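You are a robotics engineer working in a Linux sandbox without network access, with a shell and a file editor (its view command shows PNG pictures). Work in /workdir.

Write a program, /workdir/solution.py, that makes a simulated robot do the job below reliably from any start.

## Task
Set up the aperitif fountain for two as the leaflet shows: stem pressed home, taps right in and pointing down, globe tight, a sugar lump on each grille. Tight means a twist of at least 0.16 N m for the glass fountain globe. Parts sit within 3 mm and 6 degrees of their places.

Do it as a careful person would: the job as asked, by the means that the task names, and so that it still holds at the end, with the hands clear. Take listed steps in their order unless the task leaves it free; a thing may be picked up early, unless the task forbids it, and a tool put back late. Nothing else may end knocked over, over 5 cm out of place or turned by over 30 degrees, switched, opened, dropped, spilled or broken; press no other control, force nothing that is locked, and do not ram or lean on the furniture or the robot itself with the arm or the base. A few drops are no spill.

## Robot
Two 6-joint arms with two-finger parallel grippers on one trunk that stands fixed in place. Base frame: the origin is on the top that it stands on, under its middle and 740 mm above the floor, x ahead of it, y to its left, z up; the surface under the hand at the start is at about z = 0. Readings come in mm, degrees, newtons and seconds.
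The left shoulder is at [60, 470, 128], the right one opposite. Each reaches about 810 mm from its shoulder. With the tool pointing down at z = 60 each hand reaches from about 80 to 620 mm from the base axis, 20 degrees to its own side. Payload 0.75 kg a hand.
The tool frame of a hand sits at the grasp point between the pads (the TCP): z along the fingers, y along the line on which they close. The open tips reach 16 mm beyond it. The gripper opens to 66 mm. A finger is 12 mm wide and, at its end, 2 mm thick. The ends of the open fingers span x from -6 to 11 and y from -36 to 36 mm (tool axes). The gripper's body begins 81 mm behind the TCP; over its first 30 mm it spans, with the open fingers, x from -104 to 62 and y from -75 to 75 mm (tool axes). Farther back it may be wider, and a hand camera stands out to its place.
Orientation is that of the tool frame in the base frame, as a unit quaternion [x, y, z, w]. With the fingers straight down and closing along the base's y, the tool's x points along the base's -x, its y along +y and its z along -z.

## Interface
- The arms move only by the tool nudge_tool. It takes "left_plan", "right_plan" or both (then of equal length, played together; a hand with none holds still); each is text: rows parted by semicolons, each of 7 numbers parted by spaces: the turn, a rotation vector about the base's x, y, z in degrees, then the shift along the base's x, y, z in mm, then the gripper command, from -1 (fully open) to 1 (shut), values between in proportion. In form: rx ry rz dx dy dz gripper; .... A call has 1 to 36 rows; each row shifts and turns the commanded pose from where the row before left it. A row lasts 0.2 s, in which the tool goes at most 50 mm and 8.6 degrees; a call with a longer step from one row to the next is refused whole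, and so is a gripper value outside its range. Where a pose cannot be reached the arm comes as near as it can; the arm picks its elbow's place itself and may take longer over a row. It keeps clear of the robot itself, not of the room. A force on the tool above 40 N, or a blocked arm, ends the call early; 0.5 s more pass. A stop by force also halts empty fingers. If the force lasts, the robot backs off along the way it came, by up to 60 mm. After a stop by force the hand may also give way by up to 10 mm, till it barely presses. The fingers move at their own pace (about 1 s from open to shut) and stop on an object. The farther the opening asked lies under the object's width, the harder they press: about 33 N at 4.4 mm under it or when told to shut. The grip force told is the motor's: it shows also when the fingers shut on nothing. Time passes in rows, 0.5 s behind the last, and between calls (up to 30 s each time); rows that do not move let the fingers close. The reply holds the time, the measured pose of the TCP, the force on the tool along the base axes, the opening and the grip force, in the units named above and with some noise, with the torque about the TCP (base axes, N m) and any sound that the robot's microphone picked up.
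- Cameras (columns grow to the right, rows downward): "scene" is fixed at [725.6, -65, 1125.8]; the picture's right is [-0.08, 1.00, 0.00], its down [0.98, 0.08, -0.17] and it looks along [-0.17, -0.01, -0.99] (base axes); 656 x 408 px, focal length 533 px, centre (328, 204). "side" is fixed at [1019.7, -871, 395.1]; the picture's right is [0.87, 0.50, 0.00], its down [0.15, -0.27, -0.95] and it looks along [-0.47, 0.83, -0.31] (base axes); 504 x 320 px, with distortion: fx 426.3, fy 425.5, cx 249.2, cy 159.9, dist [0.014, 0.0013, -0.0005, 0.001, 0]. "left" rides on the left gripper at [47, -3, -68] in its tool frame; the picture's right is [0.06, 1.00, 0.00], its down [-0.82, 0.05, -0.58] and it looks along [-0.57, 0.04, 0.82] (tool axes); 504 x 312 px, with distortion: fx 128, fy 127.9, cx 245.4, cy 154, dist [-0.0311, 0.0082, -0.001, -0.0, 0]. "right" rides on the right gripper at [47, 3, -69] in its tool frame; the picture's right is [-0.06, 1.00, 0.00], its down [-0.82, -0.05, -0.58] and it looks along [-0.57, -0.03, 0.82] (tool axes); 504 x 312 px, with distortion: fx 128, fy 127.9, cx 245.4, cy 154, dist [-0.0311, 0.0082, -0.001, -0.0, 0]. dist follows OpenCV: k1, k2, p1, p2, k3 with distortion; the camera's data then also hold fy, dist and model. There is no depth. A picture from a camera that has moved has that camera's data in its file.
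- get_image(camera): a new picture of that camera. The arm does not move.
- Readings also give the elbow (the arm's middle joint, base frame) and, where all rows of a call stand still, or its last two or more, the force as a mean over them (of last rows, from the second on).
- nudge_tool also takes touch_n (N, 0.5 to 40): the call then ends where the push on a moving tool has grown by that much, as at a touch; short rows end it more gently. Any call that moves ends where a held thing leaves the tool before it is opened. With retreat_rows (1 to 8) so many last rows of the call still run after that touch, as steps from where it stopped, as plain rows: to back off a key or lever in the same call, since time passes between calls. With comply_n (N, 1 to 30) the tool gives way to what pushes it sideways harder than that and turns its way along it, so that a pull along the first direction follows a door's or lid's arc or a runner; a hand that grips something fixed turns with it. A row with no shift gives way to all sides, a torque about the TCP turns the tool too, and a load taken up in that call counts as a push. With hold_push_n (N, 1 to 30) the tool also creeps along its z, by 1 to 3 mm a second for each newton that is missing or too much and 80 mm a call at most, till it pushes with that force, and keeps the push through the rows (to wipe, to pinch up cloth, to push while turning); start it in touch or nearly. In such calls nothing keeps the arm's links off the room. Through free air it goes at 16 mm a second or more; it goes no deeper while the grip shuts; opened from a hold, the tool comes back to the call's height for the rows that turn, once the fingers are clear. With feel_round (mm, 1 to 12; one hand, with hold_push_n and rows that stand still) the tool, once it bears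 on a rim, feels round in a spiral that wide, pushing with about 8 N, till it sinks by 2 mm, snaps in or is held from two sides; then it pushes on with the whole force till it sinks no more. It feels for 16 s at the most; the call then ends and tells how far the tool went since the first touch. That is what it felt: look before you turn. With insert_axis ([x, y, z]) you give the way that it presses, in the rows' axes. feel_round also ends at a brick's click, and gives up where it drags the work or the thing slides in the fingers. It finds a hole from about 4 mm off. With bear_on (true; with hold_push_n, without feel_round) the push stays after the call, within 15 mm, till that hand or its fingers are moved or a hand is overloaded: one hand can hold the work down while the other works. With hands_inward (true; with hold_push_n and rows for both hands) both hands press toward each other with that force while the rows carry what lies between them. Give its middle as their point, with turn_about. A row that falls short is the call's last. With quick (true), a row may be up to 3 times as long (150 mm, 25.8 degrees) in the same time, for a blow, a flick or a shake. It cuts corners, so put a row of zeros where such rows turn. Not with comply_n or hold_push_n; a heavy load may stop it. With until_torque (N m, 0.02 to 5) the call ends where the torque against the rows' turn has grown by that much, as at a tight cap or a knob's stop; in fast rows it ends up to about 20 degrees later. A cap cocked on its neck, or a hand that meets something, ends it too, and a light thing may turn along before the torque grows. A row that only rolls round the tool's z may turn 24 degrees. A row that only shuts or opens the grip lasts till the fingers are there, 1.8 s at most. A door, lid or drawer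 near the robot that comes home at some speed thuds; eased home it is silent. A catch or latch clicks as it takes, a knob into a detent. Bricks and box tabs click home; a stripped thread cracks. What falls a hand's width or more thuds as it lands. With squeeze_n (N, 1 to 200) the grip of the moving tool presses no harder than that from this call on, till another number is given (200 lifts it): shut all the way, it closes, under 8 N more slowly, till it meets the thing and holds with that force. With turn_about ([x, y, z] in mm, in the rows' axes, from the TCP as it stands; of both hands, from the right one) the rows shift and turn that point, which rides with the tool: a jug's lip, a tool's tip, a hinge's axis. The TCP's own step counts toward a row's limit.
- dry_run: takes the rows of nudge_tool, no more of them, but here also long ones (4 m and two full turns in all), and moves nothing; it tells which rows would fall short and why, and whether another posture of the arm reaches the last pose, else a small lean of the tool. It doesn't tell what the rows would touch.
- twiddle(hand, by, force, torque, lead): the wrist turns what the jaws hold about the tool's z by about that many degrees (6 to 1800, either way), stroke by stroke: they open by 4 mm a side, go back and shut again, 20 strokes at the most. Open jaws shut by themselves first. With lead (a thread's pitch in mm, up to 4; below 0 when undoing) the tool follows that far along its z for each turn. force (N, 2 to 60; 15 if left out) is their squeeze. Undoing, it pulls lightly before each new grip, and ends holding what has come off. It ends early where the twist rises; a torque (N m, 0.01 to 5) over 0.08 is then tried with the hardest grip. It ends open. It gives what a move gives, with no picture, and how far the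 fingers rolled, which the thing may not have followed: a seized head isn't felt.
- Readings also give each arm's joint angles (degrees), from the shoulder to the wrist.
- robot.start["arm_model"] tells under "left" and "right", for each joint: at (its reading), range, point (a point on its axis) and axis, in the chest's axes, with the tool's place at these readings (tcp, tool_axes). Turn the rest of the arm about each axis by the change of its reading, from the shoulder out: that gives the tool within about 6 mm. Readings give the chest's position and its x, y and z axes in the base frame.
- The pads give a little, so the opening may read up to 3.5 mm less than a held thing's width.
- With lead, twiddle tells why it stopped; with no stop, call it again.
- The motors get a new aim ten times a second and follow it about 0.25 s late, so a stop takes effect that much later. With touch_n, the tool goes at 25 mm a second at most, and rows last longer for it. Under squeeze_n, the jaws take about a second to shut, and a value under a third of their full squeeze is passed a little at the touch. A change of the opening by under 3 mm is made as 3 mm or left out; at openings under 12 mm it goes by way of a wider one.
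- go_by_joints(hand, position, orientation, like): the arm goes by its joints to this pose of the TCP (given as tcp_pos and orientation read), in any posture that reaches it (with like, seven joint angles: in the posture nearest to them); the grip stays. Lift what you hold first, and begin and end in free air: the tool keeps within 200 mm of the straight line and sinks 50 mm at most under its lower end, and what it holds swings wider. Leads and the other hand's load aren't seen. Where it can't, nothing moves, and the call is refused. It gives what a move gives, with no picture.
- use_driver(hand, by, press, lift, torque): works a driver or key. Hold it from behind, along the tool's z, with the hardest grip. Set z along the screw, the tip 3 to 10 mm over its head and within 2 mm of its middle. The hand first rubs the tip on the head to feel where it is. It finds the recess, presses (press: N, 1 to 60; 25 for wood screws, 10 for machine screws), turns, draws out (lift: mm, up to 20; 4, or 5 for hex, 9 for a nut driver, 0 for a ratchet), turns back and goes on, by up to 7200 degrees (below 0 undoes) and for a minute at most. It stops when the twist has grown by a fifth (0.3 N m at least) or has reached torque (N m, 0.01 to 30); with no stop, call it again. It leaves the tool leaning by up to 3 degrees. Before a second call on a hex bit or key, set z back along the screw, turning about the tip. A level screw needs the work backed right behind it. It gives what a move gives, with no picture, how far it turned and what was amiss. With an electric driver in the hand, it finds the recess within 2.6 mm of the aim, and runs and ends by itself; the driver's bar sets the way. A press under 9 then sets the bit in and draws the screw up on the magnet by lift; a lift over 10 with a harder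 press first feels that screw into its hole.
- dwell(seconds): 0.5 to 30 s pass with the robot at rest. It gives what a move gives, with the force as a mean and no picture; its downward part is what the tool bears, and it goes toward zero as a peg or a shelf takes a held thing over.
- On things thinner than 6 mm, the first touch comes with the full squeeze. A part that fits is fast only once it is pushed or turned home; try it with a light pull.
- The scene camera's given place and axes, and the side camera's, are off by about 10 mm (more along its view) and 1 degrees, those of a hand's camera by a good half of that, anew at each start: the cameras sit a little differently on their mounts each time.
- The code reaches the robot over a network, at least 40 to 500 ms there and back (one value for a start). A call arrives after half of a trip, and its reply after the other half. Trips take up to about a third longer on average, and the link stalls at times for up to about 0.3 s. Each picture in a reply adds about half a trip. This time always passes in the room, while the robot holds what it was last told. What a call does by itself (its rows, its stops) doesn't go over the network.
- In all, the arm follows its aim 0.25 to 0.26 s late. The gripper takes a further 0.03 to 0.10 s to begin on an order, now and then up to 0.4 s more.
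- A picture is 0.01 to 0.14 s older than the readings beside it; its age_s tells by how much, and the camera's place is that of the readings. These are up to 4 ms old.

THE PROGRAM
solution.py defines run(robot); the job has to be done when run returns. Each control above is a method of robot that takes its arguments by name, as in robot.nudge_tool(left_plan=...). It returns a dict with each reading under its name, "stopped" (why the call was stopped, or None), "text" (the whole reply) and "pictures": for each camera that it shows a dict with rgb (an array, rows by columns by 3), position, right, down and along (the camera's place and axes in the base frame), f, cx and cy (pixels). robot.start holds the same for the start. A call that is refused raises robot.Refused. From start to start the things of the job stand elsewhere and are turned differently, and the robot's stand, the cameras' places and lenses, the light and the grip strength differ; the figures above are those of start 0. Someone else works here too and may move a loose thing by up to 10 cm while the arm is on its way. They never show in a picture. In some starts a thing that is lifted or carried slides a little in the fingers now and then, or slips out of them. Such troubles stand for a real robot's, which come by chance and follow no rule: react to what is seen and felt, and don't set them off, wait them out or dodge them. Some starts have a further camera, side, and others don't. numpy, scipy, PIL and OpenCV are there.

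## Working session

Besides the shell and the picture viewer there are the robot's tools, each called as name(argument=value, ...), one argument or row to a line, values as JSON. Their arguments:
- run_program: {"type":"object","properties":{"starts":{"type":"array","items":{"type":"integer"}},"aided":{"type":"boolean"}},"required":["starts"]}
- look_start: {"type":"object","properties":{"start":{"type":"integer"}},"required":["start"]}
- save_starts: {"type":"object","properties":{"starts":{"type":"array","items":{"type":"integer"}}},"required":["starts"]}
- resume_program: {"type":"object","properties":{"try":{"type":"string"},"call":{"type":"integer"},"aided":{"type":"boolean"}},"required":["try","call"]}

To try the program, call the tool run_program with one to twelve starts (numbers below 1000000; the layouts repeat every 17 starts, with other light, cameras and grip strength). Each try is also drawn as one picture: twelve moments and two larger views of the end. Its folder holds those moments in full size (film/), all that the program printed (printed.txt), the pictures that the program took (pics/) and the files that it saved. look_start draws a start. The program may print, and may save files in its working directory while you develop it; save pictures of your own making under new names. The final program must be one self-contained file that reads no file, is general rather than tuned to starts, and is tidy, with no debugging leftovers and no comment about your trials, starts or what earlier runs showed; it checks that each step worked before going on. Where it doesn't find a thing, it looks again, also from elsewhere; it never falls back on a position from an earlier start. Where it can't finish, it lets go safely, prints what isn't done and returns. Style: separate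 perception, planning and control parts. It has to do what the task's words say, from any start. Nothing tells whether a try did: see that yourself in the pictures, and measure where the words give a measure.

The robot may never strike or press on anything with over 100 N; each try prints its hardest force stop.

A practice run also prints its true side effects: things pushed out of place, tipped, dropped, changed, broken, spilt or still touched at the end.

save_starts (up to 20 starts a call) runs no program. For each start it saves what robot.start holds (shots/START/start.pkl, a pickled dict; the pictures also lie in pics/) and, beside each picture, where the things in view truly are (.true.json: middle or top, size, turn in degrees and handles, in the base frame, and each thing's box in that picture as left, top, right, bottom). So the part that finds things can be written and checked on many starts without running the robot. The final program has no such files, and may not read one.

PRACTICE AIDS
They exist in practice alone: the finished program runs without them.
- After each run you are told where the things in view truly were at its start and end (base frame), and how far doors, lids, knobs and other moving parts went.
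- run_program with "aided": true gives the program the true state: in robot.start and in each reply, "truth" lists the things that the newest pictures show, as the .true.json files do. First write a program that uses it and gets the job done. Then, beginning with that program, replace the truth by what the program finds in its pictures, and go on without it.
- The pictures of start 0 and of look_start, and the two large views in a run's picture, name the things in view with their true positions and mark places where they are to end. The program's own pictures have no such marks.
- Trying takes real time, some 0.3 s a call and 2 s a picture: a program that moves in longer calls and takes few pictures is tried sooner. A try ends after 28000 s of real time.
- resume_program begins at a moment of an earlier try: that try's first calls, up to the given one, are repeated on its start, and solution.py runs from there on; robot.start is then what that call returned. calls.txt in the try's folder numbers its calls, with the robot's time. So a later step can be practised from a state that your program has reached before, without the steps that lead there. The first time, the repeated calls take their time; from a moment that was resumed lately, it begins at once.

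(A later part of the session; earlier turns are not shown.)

```bash
cd /workdir && cat src/11_hand.py; cat build.sh; cat exp/common.py
```

```text
# ======================================================================================
# Control
# ======================================================================================

class Trouble(Exception):
    """A step did not go as planned."""


class Hand:
    """Drives one arm and its gripper.

    Friction gives each joint some play: the command has to lead by a certain angle before the joint
    follows. That lead is known roughly for either direction and is learned from every free move.
    The joints are springs, so a further lead makes the hand push.
    """

    PARKED = np.array([0, -20, 100, 0, 90, 0.0])
    PLAY = np.array([0.14, 0.78, 0.42, 0.2, 0.22, 0.3])
    STIFFNESS = np.array([170, 270, 400, 62, 65, 10]) * RAD * 1000   # N mm for each degree

    def __init__(self, robot, room, side, pair):
        self.robot, self.room, self.side, self.pair = robot, room, side, pair
        self.tool = room.tools[side]
        self.linkage = self.tool.parent
        self.arm = self.linkage.arm
        self.command, self.command_sure = self.linkage.joints, False
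        self.opening = Tool.OPEN
        self.pinch = np.zeros(3)                        # the point between the pads at which it holds
        self.roll = np.zeros(3)                         # the axis of a round piece that it holds, in that thing's axes
        self.match = 0.0                                # how well its camera has shown what it holds
        self.heard = ""
        self.learned = np.zeros((2, 6))
        self.weight = 0.0                               # of what it carries, in N
        self.push = np.zeros(3)                         # the force that it is to exert ...
        self.push_point = np.zeros(3)                   # ... at this point in the tool's axes
        self.reply = robot.start

    def pads(self):
        """The tool's axes at the point between the pads."""
        return self.tool.pose() @ shift(self.pinch)

    def levers(self, joints, point):
        """How a point in the tool's axes moves with each joint, in mm for a radian, as columns."""
        motions = self.arm.joint_twists(joints) / RAD
        return motions[:3] + np.cross(motions[3:].T, apply(self.arm.tcp(joints), point)).T

    def leads(self, joints):
        """The leads at which the joints begin to move down and up, as two rows."""
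        forearm, wrist, tcp = (self.levers(joints, p)[2] / 1000 for p in (
            apply(inverse(self.arm.tcp(joints)), place(self.arm.links(joints)[2])), -Z * self.arm.tool, np.zeros(3)))
        sag = forearm * [0, 1.2, 0, 0, 0, 0] + wrist * [0, 1.3, 0.3, 0, 0, 0] + tcp * [0, 1.0, 0.6, 2.7, 1.0, 0]
        play = self.PLAY + np.abs(sag) * [0, 0.3, 0.3, 0, 0, 0]
        load = self.push @ self.levers(joints, self.push_point) + self.weight * tcp * 1000
        return sag + load / self.STIFFNESS + np.outer([-1, 1], play) + self.learned

    def note(self, reply):
        """Takes in a reply; tells whether the robot stopped early, after which it commands both arms to where they are."""
        self.reply = reply
        self.heard += str(reply.get("heard", ""))
        self.room.read(reply)
        for hand in self.pair.values() if reply["stopped"] else ():
            hand.command, hand.command_sure = hand.linkage.joints, False
        if "left the tool" in reply["text"]:
            raise Trouble("a thing slipped out of the fingers")
        if "out of reach" in reply["text"]:
            self.command_directly(self.linkage.joints)
            raise Trouble(f"the {self.side} hand cannot reach that far")
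        return bool(reply["stopped"])

    def command_directly(self, joints):
        """Lets the robot itself go to a posture, which also tells its exact command."""
        pose = self.arm.tcp(joints)
        self.command, self.command_sure = joints, False
        with contextlib.suppress(self.robot.Refused):
            self.command_sure = not self.note(self.robot.go_by_joints(
                hand=self.side, position=place(pose).tolist(), like=np.insert(joints, 2, 0).tolist(),
                orientation=Rotation.from_matrix(pose[:3, :3]).as_quat().tolist()))

    def send(self, commands, **options):
        """Plays joint commands, one a row; tells whether the robot stopped early."""
        commands = np.vstack([self.command, commands])
        poses = self.arm.tcp(commands)
        far, turned = distance(poses[1:], poses[:-1])
        parts = 1 + np.maximum(far / 46, turned / 8).astype(int)
        commands = np.vstack([np.linspace(a, b, n + 1)[1:] for a, b, n in zip(commands, commands[1:], parts)])
        grip = 1 - 2 * self.opening / Tool.OPEN
        for first in range(0, len(commands), 36):
            poses = self.arm.tcp(np.vstack([self.command, commands[first:first + 36]]))
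            rows = np.roll(difference(poses[1:], poses[:-1]), 3, 1)
            plan = "; ".join(" ".join(f"{value:.4f}" for value in (*row, grip)) for row in rows)
            try:
                reply = self.robot.nudge_tool(**{self.side + "_plan": plan}, **options)
            except self.robot.Refused as refusal:
                raise Trouble(f"the robot refused a move ({refusal})") from None
            if self.note(reply):
                return True
            self.command = commands[first:first + 36][-1]
        return False

    def follow(self, path, speed, free=True, **options):
        """Moves the true joints along a path at that many mm a row, easing in and out.

        After a free move the command eases back into the play, so that the joints do not creep on.
        """
        start = self.linkage.joints
        path = np.vstack([start, np.asarray(path) - self.linkage.offsets])
        poses = self.arm.tcp(path)
        lengths = np.maximum(distance(poses[1:], poses[:-1])[0], norm(np.diff(path, axis=0) * [9, 9, 7, 5, 5, 4]))
        marks = np.concatenate([[0], np.cumsum(lengths + 1e-6)])
        count = 1 + int(marks[-1] / speed + 0.7)
        paces = np.minimum(1, np.minimum(np.arange(count) + 1, count - np.arange(count)) / 2.5)
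        targets = np.stack([np.interp(np.cumsum(paces) / paces.sum() * marks[-1], marks, q) for q in path.T], 1)
        down, up = self.leads(start)
        lean = np.clip((self.command - start - down) / np.maximum(up - down, 0.1), 0, 1)
        commands, run = [], np.zeros(6)
        for target, step in zip(targets, np.diff(np.vstack([start, targets]), axis=0)):
            lean = np.clip(lean + step / 0.04, 0, 1)
            run = np.where(run * step > 0, run + step, step)
            down, up = self.leads(target)
            commands.append(target + down + lean * (up - down))
        aim = commands[-1]
        if free:
            commands += [aim, aim, aim + (0.5 - lean) * (up - down) * [0, 0.6, 0.5, 0, 0, 0]]
        stopped = self.send(commands, **options)
        if free and not stopped:
            self._learn(aim, run)
        return stopped

    def _learn(self, aim, run):
        """Moves the leads of the direction in which each joint last ran toward those that it needed."""
        surplus = np.clip(aim - self.linkage.joints - self.leads(self.linkage.joints), -0.7, 0.7)
        news = np.where(np.outer([-1, 1], run) > 0.1, surplus * [0.35, 0.5, 0.3, 0.2, 0.2, 0.2], 0)
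        self.learned += news + 0.4 * news[::-1]
        middle, half = self.learned.mean(0), np.diff(self.learned, axis=0)[0] / 2
        self.learned = middle + np.outer([-1, 1], np.clip(half, -0.5 * self.PLAY, 0.6 * self.PLAY))

    def postures(self, poses):
        """The true joint angles that bring the true TCP to each of some poses in turn."""
        like = self.linkage.joints + self.linkage.offsets
        path = self.arm.nearest(inverse(self.linkage.stand) @ poses @ inverse(self.linkage.rest @ self.tool.local), like)
        if not np.abs(np.diff(np.vstack([like, path]), axis=0)).max() < 25:
            raise Trouble(f"the {self.side} hand cannot reach that far")
        return path

    def glide(self, goal, speed=12, **options):
        """Moves the TCP straight to a pose."""
        now = self.tool.pose()
        far, turned = distance(goal, now)
        shares = np.linspace(0, 1, 2 + int(far / 8 + turned / 3))[1:]
        return self.follow(self.postures(nudged(now, np.outer(shares, difference(goal, now)))), speed, **options)

    def travel(self, goal, speed=40):
        """Goes round all that is in the way to a pose of the TCP, or to a posture."""
        space = Space(self.room, self.side)
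        posture = goal if goal.ndim == 1 else space.postures(goal)
        path = None if np.isnan(posture[0]) else space.route(posture, max(self.tool.gap, self.opening))
        if path is None:
            raise Trouble(f"the {self.side} hand finds no way")
        if self.follow(path, speed) or f"{self.side} forearm leant" in self.reply["text"]:
            raise Trouble(f"the {self.side} arm met something on its way")
        if not self.command_sure and space.slack(posture, self.tool.gap, True) > 15:
            self.command_directly(self.command)

    def settle(self, goal, tolerance, point=np.zeros(3), weights=np.eye(3), tries=4):
        """Corrects the pose till a point in the tool's axes misses by less than the tolerance; gives the miss.

        The shoulder, which has most play, is left out of corrections that hardly need it.
        """
        for left in range(tries, -1, -1):
            now, joints = self.tool.pose(), self.linkage.joints + self.linkage.offsets
            miss = np.concatenate([weights @ (apply(goal, point) - apply(now, point)), 0.4 * difference(goal, now)[3:]])
            if norm(miss) < tolerance or not left:
                return norm(miss)
            rows = np.vstack([weights @ self.levers(joints, point) * RAD, 0.4 * self.arm.joint_twists(joints)[3:] / RAD])
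            step = np.linalg.solve(rows.T @ rows + 0.002 * np.eye(6), rows.T @ miss)
            rows[:, 1] = 0
            without = np.linalg.solve(rows.T @ rows + 0.002 * np.eye(6), rows.T @ miss)
            if self.follow([joints + (without if norm(rows @ without - miss) < 0.6 * tolerance else step)], 6):
                raise Trouble(f"the {self.side} hand met something")

    def press(self, goal, way, point, most, force=0.0, lead=2.5):
        """Feels its way to a pose from the side of way, pushing harder where it sticks, up to some force.

        It ends early at a sound. Gives how far a point in the tool's axes still is from its goal.
        """
        def height():
            return (apply(self.tool.pose(), point) - apply(goal, point)) @ way

        self.push_point, self.heard, gap = point, "", self.tool.gap
        for _ in range(30):
            before = height()
            if before < 0.3 or self.heard:
                break
            self.push = -force * way
            stopped = self.glide(shift(way * (before - lead)) @ goal, 3, free=False)
            if not self.heard and (stopped or abs(self.tool.gap - gap) > 2.5):
                raise Trouble(f"what the {self.side} hand pressed jammed or came loose in its fingers")
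            if before - height() < 0.6:
                if force >= most:
                    break
                force = min(force + max(1.5, most / 6), most)
        return height()

    def back_off(self):
        self.glide(self.tool.pose() @ shift(-BACK_OFF * Z), 8, free=False)

    def relax(self):
        """Stops pushing and stays where it is."""
        self.push = np.zeros(3)
        easy = self.linkage.joints + self.leads(self.linkage.joints).mean(0)
        self.send([(self.command + easy) / 2, easy])

    def set_jaws(self, opening, squeeze=200):
        self.opening = opening
        self.send([self.command], squeeze_n=squeeze)
        for _ in range(3):
            if opening < 1 and self.reply[self.side + "_gripper_force"] > 1 or abs(self.tool.gap - opening) < 2.5:
                break
            self.send([self.command] * 2)
#!/bin/bash
# ./build.sh [dev files...] -> solution.py
cd /workdir; cat $(ls src/[0-9][0-9]_*.py | LC_ALL=C sort) "$@" > solution.py; python3 -m py_compile solution.py && wc -l solution.py

import pickle,time,traceback,os,io
np.set_printoptions(precision=2,suppress=True,linewidth=200)
def things_of(e): return e['truth'] if isinstance(e['truth'],list) else e['truth']['things']
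KINDS={k.name:k for k in (PLINTH,LEAFLET,STEM,GLASS,GRILLE,LUMP,TAP,KEY,GLOBE,*BOARDS)}
BY_WORD=dict(stem=STEM,glass=GLASS,grille=GRILLE,lump=LUMP,tap=TAP,key=KEY,globe=GLOBE)
OUT=[]
def say(*a):
    s=' '.join(('%.2f'%x if isinstance(x,(float,np.floating)) else str(x)) for x in a)
    open('trace.txt','a').write(s+'\n')
class Spy:
    """dev wrapper: counts and logs calls"""
    def __init__(s,robot): s.r=robot; s.start=robot.start; s.Refused=robot.Refused; s.n=0; s.log=[]; s.truth=None
    def __getattr__(s,name):
        def call(**k):
            r=getattr(s.r,name)(**k); s.n+=1
            if 'truth' in r and name=='get_image': s.truth=things_of(r)
            s.log.append((s.n,name,k,{a:b for a,b in r.items() if a not in('pictures',)}))
            if name!='get_image':
                extra=[l for l in r['text'].split('\n') if not l.startswith(('left_','right_','t:','chest'))]
                extra=[l for l in extra if l.strip()]
                extra=[l for l in extra if 'joints allow' not in l and 'stops so far' not in l]
                if extra or r.get('stopped'): say('  #',s.n,extra)
            return r
        return call
class Pk(pickle.Pickler):
    def persistent_id(s,o):
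        if isinstance(o,Spy): return 'robot'
        if isinstance(o,Kind) and o.name in KINDS: return 'k'+o.name
        if isinstance(o,Shape):
            for k in KINDS.values():
                if o is k.shape: return 's'+k.name
        if isinstance(o,type) and o.__name__ in globals() and globals()[o.__name__] is o and o.__module__==Kind.__module__: return 'c'+o.__name__
    def reducer_override(s,o):
        if type(o).__module__==Kind.__module__ and not isinstance(o,type) and hasattr(o,'__dict__') and not callable(o):
            return object.__new__,(type(o),),{k:v for k,v in o.__dict__.items() if k not in('prepare','place_plinth','tints','standout','colours','greenery','hues')}
        return NotImplemented
def unpk(f,robot):
    class U(pickle.Unpickler):
        def persistent_load(s,i):
            return robot if i=='robot' else KINDS[i[1:]] if i[0]=='k' else KINDS[i[1:]].shape if i[0]=='s' else globals()[i[1:]]
    return U(open(f,'rb') if isinstance(f,str) else f).load()
def checkpoint(w,tag,*more):
    os.makedirs('ck',exist_ok=True); Pk(open('ck/%04d_%s.pkl'%(w.robot.n,tag),'wb')).dump((w.robot.n,w,*more)); say('== checkpoint',w.robot.n,tag)
def overlay(room,P,n):
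    os.makedirs('ov',exist_ok=True); k=2.4
    im=cv2.resize(np.clip(P.rgb[...,::-1],0,255).astype(np.uint8),None,fx=k,fy=k,interpolation=cv2.INTER_CUBIC)
    P.pose=room.cameras[P.camera].pose()
    for b in room.bodies:
        if b.known and b.kind is not LEAFLET:
            for p in Edges(P,b.shape,b.pose(),room.blockers(P.camera,b),spacing=3).pixels:
                cv2.circle(im,(int(((p[0]+.5)*k-.5)*16),int(((p[1]+.5)*k-.5)*16)),14,(0,255,0) if b.seen() else (0,0,255) if b.match else (255,0,255),-1,cv2.LINE_AA,4)
    cv2.imwrite('ov/%04d_%s.jpg'%(n,P.camera),im,[1,80])
def snapshot(w,P):
    import zlib
    os.makedirs('st',exist_ok=True); f=io.BytesIO(); Q=copy.copy(P); Q.rgb=P.rgb.astype(np.uint8)
    Pk(f).dump((w.room,Q,w.robot.truth)); open('st/%04d_%s.z'%(w.robot.n,P.camera),'wb').write(zlib.compress(f.getvalue(),1))
def unsnap(fn):
    import zlib
    room,P,truth=unpk(io.BytesIO(zlib.decompress(open(fn,'rb').read())),None); P.matches={}; P.rgb=P.rgb.astype(np.float32)
    return room,P,truth
def look(w,camera,bodies=None):
    t=time.time(); P=w.photograph(camera); snapshot(w,P); w.room.see(P,bodies)
    say('  look',w.robot.n,camera,' '.join('%s:%.2f'%(b.kind.name.split()[-1],b.match) for b in w.room.bodies if b.match is not None and b.known),'(%.1fs)'%(time.time()-t))
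    overlay(w.room,P,w.robot.n); return P
Scout.look=look
def traced(cls,name,fn):
    f=getattr(cls,name)
    def g(*a,**k):
        r=f(*a,**k)
        try: fn(r,*a,**k)
        except Exception as e: say('LOGERR',name,repr(e))
        return r
    setattr(cls,name,g)
def state(h):
    r=h.reply; s=h.side
    return 'F',np.array(r[s+'_contact_force']),'T',np.array(r[s+'_ft_torque']),'gap',h.tool.gap,'sur',h.command-h.linkage.joints-h.leads(h.linkage.joints).mean(0)
traced(Hand,'glide',lambda r,h,goal,*a,**k:say('    glide',h.robot.n,h.side[0],'miss',difference(h.tool.pose(),goal).round(1),'push',float(norm(h.push)),*state(h)))
traced(Hand,'settle',lambda r,h,goal,*a,**k:say('    settle',h.robot.n,h.side[0],'%.1f'%r,difference(h.tool.pose(),goal).round(1)))
traced(Hand,'travel',lambda r,h,goal,*a,**k:say('    travel',h.robot.n,h.side[0],'q',h.linkage.joints.round(0),'miss',difference(h.tool.pose(),goal).round(1) if goal.ndim>1 else ''))
traced(Hand,'set_jaws',lambda r,h,*a,**k:say('    jaws',h.robot.n,a,'gap',h.tool.gap,'grip',h.reply[h.side+'_gripper_force']))
def true_of(w,part):
    c=[t for t in w.robot.truth or [] if 'size' in t and not t['name'].startswith('board') and t['name'].split()[-1]==part.kind.name.split()[-1]]
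    if not c: return 'no truth'
    t=min(c,key=lambda t:norm(t['centre']-part.middle())); return t['centre'],t['yaw'],t['tilt'],'est',part.middle(),float(heading(part.pose()[:3,0])),float(angle_between(part.pose()[:3,2],Z))
def rel(part,seat): return difference(inverse(seat.pose())@part.pose()@shift(FITS[part.kind].tip),shift(FITS[part.kind].tip))
def nm(k): return k.name.split()[-1]
def before(cls,name,fn):
    f=getattr(cls,name)
    def g(*a,**k):
        fn(*a,**k); return f(*a,**k)
    setattr(cls,name,g)
def timed(name):
    f=globals()[name]
    def g(*a,**k):
        t=time.process_time(); r=f(*a,**k); t=time.process_time()-t
        if t>4: say('    slow',name,'%.0fs'%t)
        return r
    globals()[name]=g
for _n in ('plan_pairing','plan_detour','plan_plinth','plan_view','plan_stroke','fit_lying','fit_held','plan_laying_down'): timed(_n)
before(Job,'advance',lambda w:checkpoint(w,'next'))
before(Job,'recover',lambda w:checkpoint(w,'recover'))
traced(Scout,'survey',lambda r,w:[say('survey',b.kind.name,b.known,*true_of(w,b)) for b in w.room.bodies if b.kind not in BOARDS])
traced(Scout,'fit',lambda r,w,part,views,**k:say('  fit',w.robot.n,nm(part.kind),r,part.match,*true_of(w,part)))
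traced(Job,'choose',lambda r,w,seats:say('choose',nm(r[0].kind),r[2].side,'cost',r[2].cost,'width',r[2].width,*(['tilt',float(angle_between((r[2].goal@r[2].grip)[:3,2],-Z)),'xup',float((r[2].goal@r[2].grip)[2,0])] if r[2].side else [])))
before(Worker,'drag',lambda w,tr:say('drag',tr.side,tr.cost,difference(tr.goal,w.plinth.pose())[[0,1,5]]))
traced(Worker,'drag',lambda r,w,tr:say('dragged',difference(tr.goal,w.plinth.pose())[[0,1,5]],*true_of(w,w.plinth)))
traced(Worker,'lift',lambda r,w,part,tr:say('lifted',w.robot.n,nm(part.kind),difference(inverse(part.local),tr.grip).round(1),part.match,*true_of(w,part)))
traced(Worker,'measure',lambda r,w,hand,part,*a:say('  measured',w.robot.n,*true_of(w,part)))
traced(Hand,'press',lambda r,h,*a,**k:say('  pressed',h.robot.n,'left',r,'push',float(norm(h.push)),h.heard))
traced(Worker,'insert',lambda r,w,hand,part,seat:say('inside',w.robot.n,rel(part,seat)))
traced(Worker,'press_home',lambda r,w,hand,part,seat:say('home',w.robot.n,rel(part,seat),r))
traced(Worker,'put_down',lambda r,w,hand,part,*a:say('put down',w.robot.n,*true_of(w,part)))
traced(Job,'confirm',lambda r,w,seat,*a:say('CONFIRM',w.robot.n,nm(seat.kind),seat.done,*([rel(seat.part,seat).round(1),*true_of(w,seat.part)[:3],'plinth',*true_of(w,w.plinth)[:2]] if seat.part else [])))
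traced(Worker,'stroke',lambda r,w,hand,seat,*a:say('stroke',w.robot.n,r[0],'gap',hand.tool.gap,'h',float(seat.height(w.room.of_kind(GLOBE)[0])),*true_of(w,w.room.of_kind(GLOBE)[0])[:2],*true_of(w,w.plinth)[:2]))
_refit=Worker.refit_held
def refit_held(w,hand,part,pictures):
    a=part.local; _refit(w,hand,part,pictures)
    if part.local is not a: say('  REFIT',w.robot.n,nm(part.kind),difference(part.local@shift(part.shape.middle),a@shift(part.shape.middle)).round(1))
Worker.refit_held=refit_held
traced(Worker,'centre',lambda r,w,hand,part,seat,*a:say('centred',w.robot.n,rel(part,seat)))
traced(Job,'review',lambda r,w:say('REVIEW',w.robot.n,*['%s%s'%(nm(s.kind),rel(s.part,s).round(1)) for s in w.seats if s.part]))
_print=print
SAID=[]
def print(*a):
    say('!!!!',*a); _print(*a); SAID.append(a)
    if SAID[-3:]==[a]*3 or len(SAID)>7: raise RuntimeError('dev stop')
def run(robot):
    spy=Spy(robot); t=time.time()
    try:
        if robot.start['t']>0:
            spy.n,w=unpk(open('/workdir/exp/resume.txt').read().split()[0],spy); w.room.read(robot.start)
            w.__dict__.setdefault('drags',9); w.__dict__.setdefault('reviewed',False)
            for h in w.hands.values(): h.__dict__.setdefault('roll',np.zeros(3))
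            for st in w.seats: st.__dict__.setdefault('unscrewed',FITS[st.kind].thread)
            if 'recover' in open('/workdir/exp/resume.txt').read(): w.recover()
        else: w=Job(spy)
        main(w)
        say('END',[nm(s.kind) for s in w.seats if not s.done],'calls',spy.n,'real %.0f cpu %.0f'%(time.time()-t,time.process_time()))
    except Exception as e:
        say(traceback.format_exc())
        if "dev stop" not in str(e): _print(traceback.format_exc()[-250:])
    pickle.dump(spy.log,open('log.pkl','wb'))
def main(w): w.run()
```

```bash
cd /workdir && sed -n 295,365p src/12_job.py; cat src/04_parts2.py
```

```text
    def measure(self, hand, part, seat, lines):
        """Sees a held part and the plinth with both hands' cameras, if need be from elsewhere."""
        for left in (2, 1, 0):
            pictures = self.check_hold(hand, part, across=True)
            missing = [body for body in (part, self.plinth) if not any(picture.shows(body) for picture in pictures)]
            if not missing:
                return
            if not left:
                raise Trouble(f"the {missing[0].kind.name} is not where it should be")
            self.watch(hand, part, seat, lines)

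    def insert(self, hand, part, seat):
        """Tries places round the likeliest one till a part goes into its seat; tells whether it snapped in."""
        fit, lines = FITS[part.kind], []
        hand.travel(seat.holding(part, fit.depth + HOVER), 30)
        self.check_hold(hand, part)
        hand.glide(seat.holding(part, fit.depth + 11))
        for count, peck in enumerate(apply(frame(np.zeros(3), fit.way, Y), self.PECKS)):
            if count % 4 == 0:
                self.watch(hand, part, seat, lines)
            if count == 0:
                self.measure(hand, part, seat, lines)
                self.line_up(hand, part, seat, fit.depth + 5, tolerance=1.2)
            self.measure(hand, part, seat, lines)
            self.line_up(hand, part, seat, fit.depth + 3, peck)
            hand.press(seat.holding(part, fit.inside - 1.5, peck), seat.way(), apply(part.local, fit.tip), fit.probe, lead=2)
            if seat.height(part) < fit.inside:
                if fit.loose:
                    self.centre(hand, part, seat, lines)
                elif self.press_home(hand, part, seat):
                    return True
                elif fit.deep:
                    hand.relax()
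                    self.measure(hand, part, seat, lines)
                if seat.height(part) < fit.thread + 4 and norm(seat.aside(part)) < 3.5:
                    return False
            hand.relax()
            hand.glide(seat.holding(part, fit.depth + 7), 4)
            self.jolted(seat)
        raise Trouble(f"the {part.kind.name} does not go in")

    def centre(self, hand, part, seat, lines):
        """Holds a part that nothing guides just over the middle of its seat."""
        hand.relax()
        for _ in range(4):
            self.measure(hand, part, seat, lines)
            if norm(seat.aside(part)) < 0.7 and seat.height(part) < 2.5:
                break
            self.line_up(hand, part, seat, 1.2, tolerance=0.5)

    def jolted(self, seat):
        """Allows for what a touch may have done to the plinth and to a tap in its socket."""
        self.plinth.loosen([0.5, 0.5, 0, 0, 0, 0.3])
        if seat.host.kind is TAP:
            seat.host.loosen([0.3] * 3 + [0.7] * 3, seat.host.pose())

    def press_home(self, hand, part, seat):
        """Pushes a part to the end of its seat; tells whether it snapped in."""
        fit = FITS[part.kind]
        hand.press(seat.holding(part, -fit.beyond, seat.aside(part)), seat.way(), apply(part.local, fit.tip), fit.force, lead=3)
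        self.jolted(seat)
        return bool(hand.heard)

    def drag(self, transfer):
        """Slides the plinth over the table by its socket, bearing some of its weight, till it twists in the fingers."""
        hand, plinth, force = self.take(self.plinth, transfer), self.plinth, 5
        hand.push_point, hand.weight = hand.pinch, FITS[PLINTH].weight
        for _ in range(12):
            before, rest = plinth.pose(), difference(transfer.goal, plinth.pose()) * [1, 1, 0, 0, 0, 1]
            size = max(norm(rest[:2]), 2 * abs(rest[5]))


SLAB, SOCKET_TOP, RING_X, BOARD_TOP = 19.5, 38.0, 70.0, 8.0
HEAD_END, HEAD_TOP, TAP_HEIGHT, BARREL_X = 22.0, 155.8, 144.0, 48.0


def plinth_shape():
    shape = Shape(2.0).prism(rounded(250, 120, (45, 29)), 0, SLAB).box(33.8, 27.4, SLAB, SOCKET_TOP)
    shape.mouth(rectangle(21, 15), shift(Z * SOCKET_TOP))
    for side in (1, -1):
        shape.turned([(0, SLAB), (28.8, SLAB), (28.1, 24.4), (0, 24.4)], shift(X * side * RING_X))
        shape.mouth(circle(25.1, 40), shift([side * RING_X, 0, 24.4]))
    return shape


def board_shape(side):
    """The board for the stem (side 1) or for the globe (side -1) with the holders on it."""
    shape = Shape(3.0).box(290, 270, 0, BOARD_TOP).box(9.5, 19.6, BOARD_TOP, 29, shift([-36.7 * side, -25, 0]))
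    for x in (20, 90):
        shape.turned([(11, BOARD_TOP), (11, 22), (0, 22)], shift([x * side, -25, 0]))
    if side > 0:
        return shape.box(34, 28, BOARD_TOP, 21.5, shift([-30, 70, 0]))
    return shape.turned([(26, BOARD_TOP), (26, 13.7), (0, 13.7)], shift(65 * Y))


def leaflet_shape():
    """The leaning card, from the middle of its lower edge; x points out of its face."""
    shape = Shape(8.0, bevels=apply(turn(Y, -27), SPOKES)).box(4, 420, 0, 297, turn(Y, -27) @ shift(-2 * X))
    return shape.solid([(x, y, z) for y in (-210, 210) for x, z in ((-5, 0), (-140, 262), (-195, 0))], opaque=False)


def stem_shape():
    shape = Shape(1.5).box(20, 13.4, 2, 18.2).box(2 * HEAD_END, 24.8, 132.2, HEAD_TOP)
    shape.turned([(0, 18.2), (17, 18.2), (17, 22.4), (7.5, 30.3), (8, 40), (12.4, 55.2), (7.15, 86.6),
                  (7.25, 100), (7.05, 117.5), (12, 132.2)]).turned([(5, HEAD_TOP), (5, 167), (0, 167)])
    for side in (1, -1):
        shape.mouth(rectangle(11.7, 11.7), frame([side * HEAD_END, 0, TAP_HEIGHT], side * X, Z))
    return shape


def glass_shape():
    """Its tint changes at the edge of the foot, in the bowl's wall, round the bowl's bottom, and at both edges of the brim."""
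    shape = Shape(1.5, shade=1, glassy=True)
    shape.turned([(0, 0), (24, 0), (24, 4), (9.4, 14.8), (20.3, 30), (25.8, 61), (25.9, 82), (0, 82)], opaque=False)
    shape.surface([(0, 0), (24, 0), (24, 4), (8, 15.5)]).surface([(8, 15.5), (17.6, 30.5), (23.2, 61), (24, 72), (25.3, 82)])
    return shape.surface([(9.3, 23.9), (8.3, 22), (9.3, 20.1)]).surface([(25.9, 81.9), (25.9, 82), (23.5, 82), (23.5, 81.9)])


def grille_shape():
    shape = Shape(1.5).turned([(0, 0), (20, 0), (20, 7), (29.2, 7), (29.2, 10)])
    return shape.wall(27.8, 29.2, 10, 16, opaque=False).surface([(29.2, 10), (29.2, 16), (27.8, 16)])


def tap_shape():
    """From the face of its collar, with x along the pipe."""
    pipe, barrel = frame(np.zeros(3), X, Y), shift(X * BARREL_X)
    shape = Shape(1.0).box(10, 10, -17.3, 0, pipe).turned([(0, 0), (8.8, 0), (8.8, 2.2), (5.65, 2.2), (5.65, 39)], pipe)
    shape.turned([(0, -20.7), (3, -20.7), (4.7, -8.7), (10, -8.7), (10, 12.3), (0, 12.3)], barrel)
    return shape.mouth(circle(6, 16), barrel @ shift(12.3 * Z))


def key_shape():
    return Shape(1.0).box(27, 4.2, 21, 29.5).turned([(0, 0), (2.7, 0), (4, 2), (4, 16.7), (7, 16.7), (7, 30), (0, 30)])


def globe_shape():
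    """Its foot can be seen through the glass and through the collar."""
    shape = Shape(2.0).turned([(0, 0), (19, 0), (19, 14), (0, 14)]).mouth(circle(5.5, 16), shift(14 * Z))
    shape.turned([(19, 14), (34.8, 22.7), (46.3, 36.2), (50, 51.8), (46.3, 67.5), (37, 78.7), (28, 86)], opaque=False)
    shape.turned([(0, 86), (28, 86), (28, 104), (0, 104)], opaque=False).wall(24, 27, 86, 104, opaque=True)
    return shape.mouth(circle(23.3, 40), shift(104 * Z))


@dataclasses.dataclass
class Pinch:
    """A place where the pads can shut on a thing."""
    middle: np.ndarray
    axis: np.ndarray            # along which they shut
    width: float
    cost: float = 0
    roll: tuple = (0, 0, 0)     # the axis of a round piece


def around(middle, axis, first, width, cost, angles):
    """Pinches across a round piece, with the closing axis turned from the first by some angles."""
    return [Pinch(middle, apply(turn(axis, angle), first), width, cost, axis) for angle in angles]


HALF_TURN, ROUND = turn(Z, [0, 180]), turn(Z, np.arange(0, 360, 15))

PLINTH = Kind("plinth", plinth_shape(), "pale", 0.33, pinches=[Pinch(32 * Z, X, 33.8), Pinch(32 * Z, Y, 27.4)])
BOARDS = (Kind("stem board", board_shape(1), "blue"), Kind("globe board", board_shape(-1), "blue"))
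LEAFLET = Kind("leaflet", leaflet_shape(), "pale")
STEM = Kind("stem", stem_shape(), "pale", 0.35, [Y], [X, Z], alike=HALF_TURN,
            pinches=around(101 * Z, Z, X, 14.4, 0, range(0, 180, 15)) + [Pinch(144 * Z, X, 44, 0.7), Pinch(144 * Z, Y, 24.8, 0.7)])
GLASS = Kind("glass", glass_shape(), "green", 0.22, [Z], [leaning(15), X], [Pinch(69 * Z, Y, 51.7)], ROUND)
GRILLE = Kind("grille", grille_shape(), "pale", 0.42, [Z], [leaning(17)], [Pinch(12 * Z, Y, 58.4)], ROUND)
LUMP = Kind("sugar lump", Shape(1.5).box(27, 18, -5.8, 5.8), "pale", 0.45, [Z], [Y, X],
            [Pinch(3.5 * Z, Y, 18), Pinch(3.5 * Z, X, 27, 0.2)], turn([0 * Z, X, Y, Z], 180))
TAP = Kind("tap", tap_shape(), "brass", 0.35, [Y, -Y, leaning(15)], [Z, -Z],
           around(23 * X, X, Y, 11.3, 0.2, range(0, 180, 15))
           + [pinch for angle in range(-45, 46, 15) for pinch in around([BARREL_X, 0, 1.5], Z, Y, 20, (angle / 42) ** 2, [angle])])
KEY = Kind("key", key_shape(), "dark", 0.33, [[0.3, 1, 0], [-0.3, 1, 0]], [Z, Y, -Z], alike=HALF_TURN,
           pinches=around(24 * Z, Z, Y, 14, 0, (-15, 0, 15)) + [Pinch(25.2 * Z, X, 27.4, 0.3)] + around(8 * Z, Z, Y, 8, 2, range(0, 180, 30)))
GLOBE = Kind("globe", globe_shape(), "green", 0.42, [Z, leaning(55)], [leaning(103), leaning(113)], [Pinch(96 * Z, Y, 56)], ROUND)
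FLAT = (PLINTH, *BOARDS)


@dataclasses.dataclass
class Fit:
    """How a kind of part is handled and goes into its seat."""
    way: np.ndarray     # out of the seat, in the part's axes
    tip: np.ndarray     # the point that goes in first
    depth: float        # how far it goes in
    inside: float       # how near to home it has to get to be surely past the seat's mouth
    play: float         # how far off the middle it can sit there
    probe: float        # the push with which it seeks the mouth, in N
    force: float        # the most push with which it goes home, in N
    squeeze: float      # in N
    weight: float       # in N
    thread: float = 0   # the last part of the way, which it has to be screwed
    beyond: float = 5   # how far past home the hand may press

    @property
    def deep(self):
        return self.depth > 10

    @property
    def loose(self):
        return self.play > 1


FITS = {STEM: Fit(Z, 2 * Z, 16, 12.5, 0.3, 4.5, 30, 200, 1.5),
        GLASS: Fit(Z, 0 * Z, 5, 2.5, 0.8, 3, 1.5, 18, 0.8),
        GRILLE: Fit(Z, 0 * Z, 7, 3.5, 1.5, 1.5, 1.5, 15, 0.3),
        LUMP: Fit(Z, -5.8 * Z, 3, 3.5, 1.5, 1.5, 0, 8, 0),
        TAP: Fit(X, -17.3 * X, 17.3, 13.5, 0.5, 3, 6, 200, 0.4, beyond=1.6),
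        KEY: Fit(Z, 0 * Z, 15.5, 12, 0.4, 3, 12, 200, 0.1),
        GLOBE: Fit(Z, 0 * Z, 11, 8, 0.3, 1.5, 1.5, 200, 2, thread=6),
        PLINTH: Fit(Z, 0 * Z, 0, 0, 0, 0, 0, 200, 6)}
TIGHT = 0.2     # the twist that makes the globe tight with some to spare, in N m


@dataclasses.dataclass(eq=False)
class Seat:
    """A place for a kind of part on the thing that takes it."""
    kind: Kind
    host: object
    local: np.ndarray
    unscrewed: float = 0    # how much of the way is still to be screwed
    part: object = None     # the part that is in it
    done: bool = False      # whether that has been seen to sit right
    mendings: int = 0       # how often it had to be put right

    def pose(self):
        return self.host.pose() @ self.local

    def way(self):
        """The direction out of it."""
        return self.pose()[:3, :3] @ FITS[self.kind].way

    def turns(self, sweep, step):
        """Turns about it, clockwise and in steps, up to some angle."""
        return turn_about(place(self.pose()), self.way(), -np.arange(0, sweep + 1.0, step))

    def offset(self, part):
        """Where the tip of a part is from its place, in the seat's axes."""
        tip = FITS[self.kind].tip
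        return apply(inverse(self.pose()) @ part.pose(), tip) - tip

    def height(self, part):
        """How far a part still has to go in."""
        return self.offset(part) @ FITS[self.kind].way

    def aside(self, part):
        return self.offset(part) - self.height(part) * FITS[self.kind].way

    def holds(self, part):
        """Whether a part sits within the limits of the task, leaving aside what has to be screwed.

        Till it has been put right twice, it has to be well within them.
        """
        share = 0.76 if self.mendings < 3 else 1
        off = distance(part.pose(), self.pose())[1] if self.kind.alike is not ROUND else angle_between(part.pose()[:3, 2], self.way())
        return norm(self.aside(part)) < 3 * share and self.height(part) - self.unscrewed < 2 * share and off < 6 * share

    def rests_on(self, other):
        """Whether its part stands on that of another seat."""
        return self.host is other.host and norm((place(self.local) - place(other.local))[:2]) < 1 and self.local[2, 3] > other.local[2, 3]

    def holding(self, part, height, aside=0):
        """The TCP that holds a part, as it lies in the fingers, at some height before its place."""
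        return self.pose() @ shift(FITS[self.kind].way * height + aside) @ inverse(part.local)


# The leaflet's steps in their order: the part, the kind of thing that takes it, and its places on each of those.
STEPS = ((STEM, PLINTH, [shift(20.3 * Z)]),
         (GLASS, PLINTH, shift([[RING_X, 0, SLAB], [-RING_X, 0, SLAB]])),
         (GRILLE, PLINTH, shift([[RING_X, 0, 94.5], [-RING_X, 0, 94.5]])),
         (LUMP, PLINTH, shift([[RING_X, 0, 110], [-RING_X, 0, 110]])),
         (TAP, STEM, HALF_TURN @ shift([HEAD_END, 0, TAP_HEIGHT])),
         (KEY, TAP, [shift([BARREL_X, 0, -3.2])]),
         (GLOBE, STEM, [shift(HEAD_TOP * Z)]))
```

```bash
cd /workdir && cp -r src src_ctx14 && ./build.sh exp/common.py && (nohup sh -c 'while true; do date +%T; free -m | sed -n 2p; ps -eo rss,pcpu,cmd --sort=-rss | head -4 | cut -c1-100; sleep 120; done' > /tmp/mem.log 2>&1 &) ; du -sh runs; df -h /workdir | tail -1; cat tr.sh
```

```text
2921 solution.py
5.2G	runs
/dev/vda        252G  7.0G   75G   9% /
#!/bin/bash
# ./tr.sh RUN START [width] : short trace
grep -v "^    glide\|^  look\|^    travel\|^    settle\|^    jaws\|^== check\|^survey" /workdir/runs/$1_start$2/trace.txt | grep -v "stops so far\|^  File\|^    [~^a-z]*[~^]" | sed 's/  */ /g; s/\.0\([],]\)/\1/g; s/\.00 / /g' | cut -c1-${3:-170}
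```

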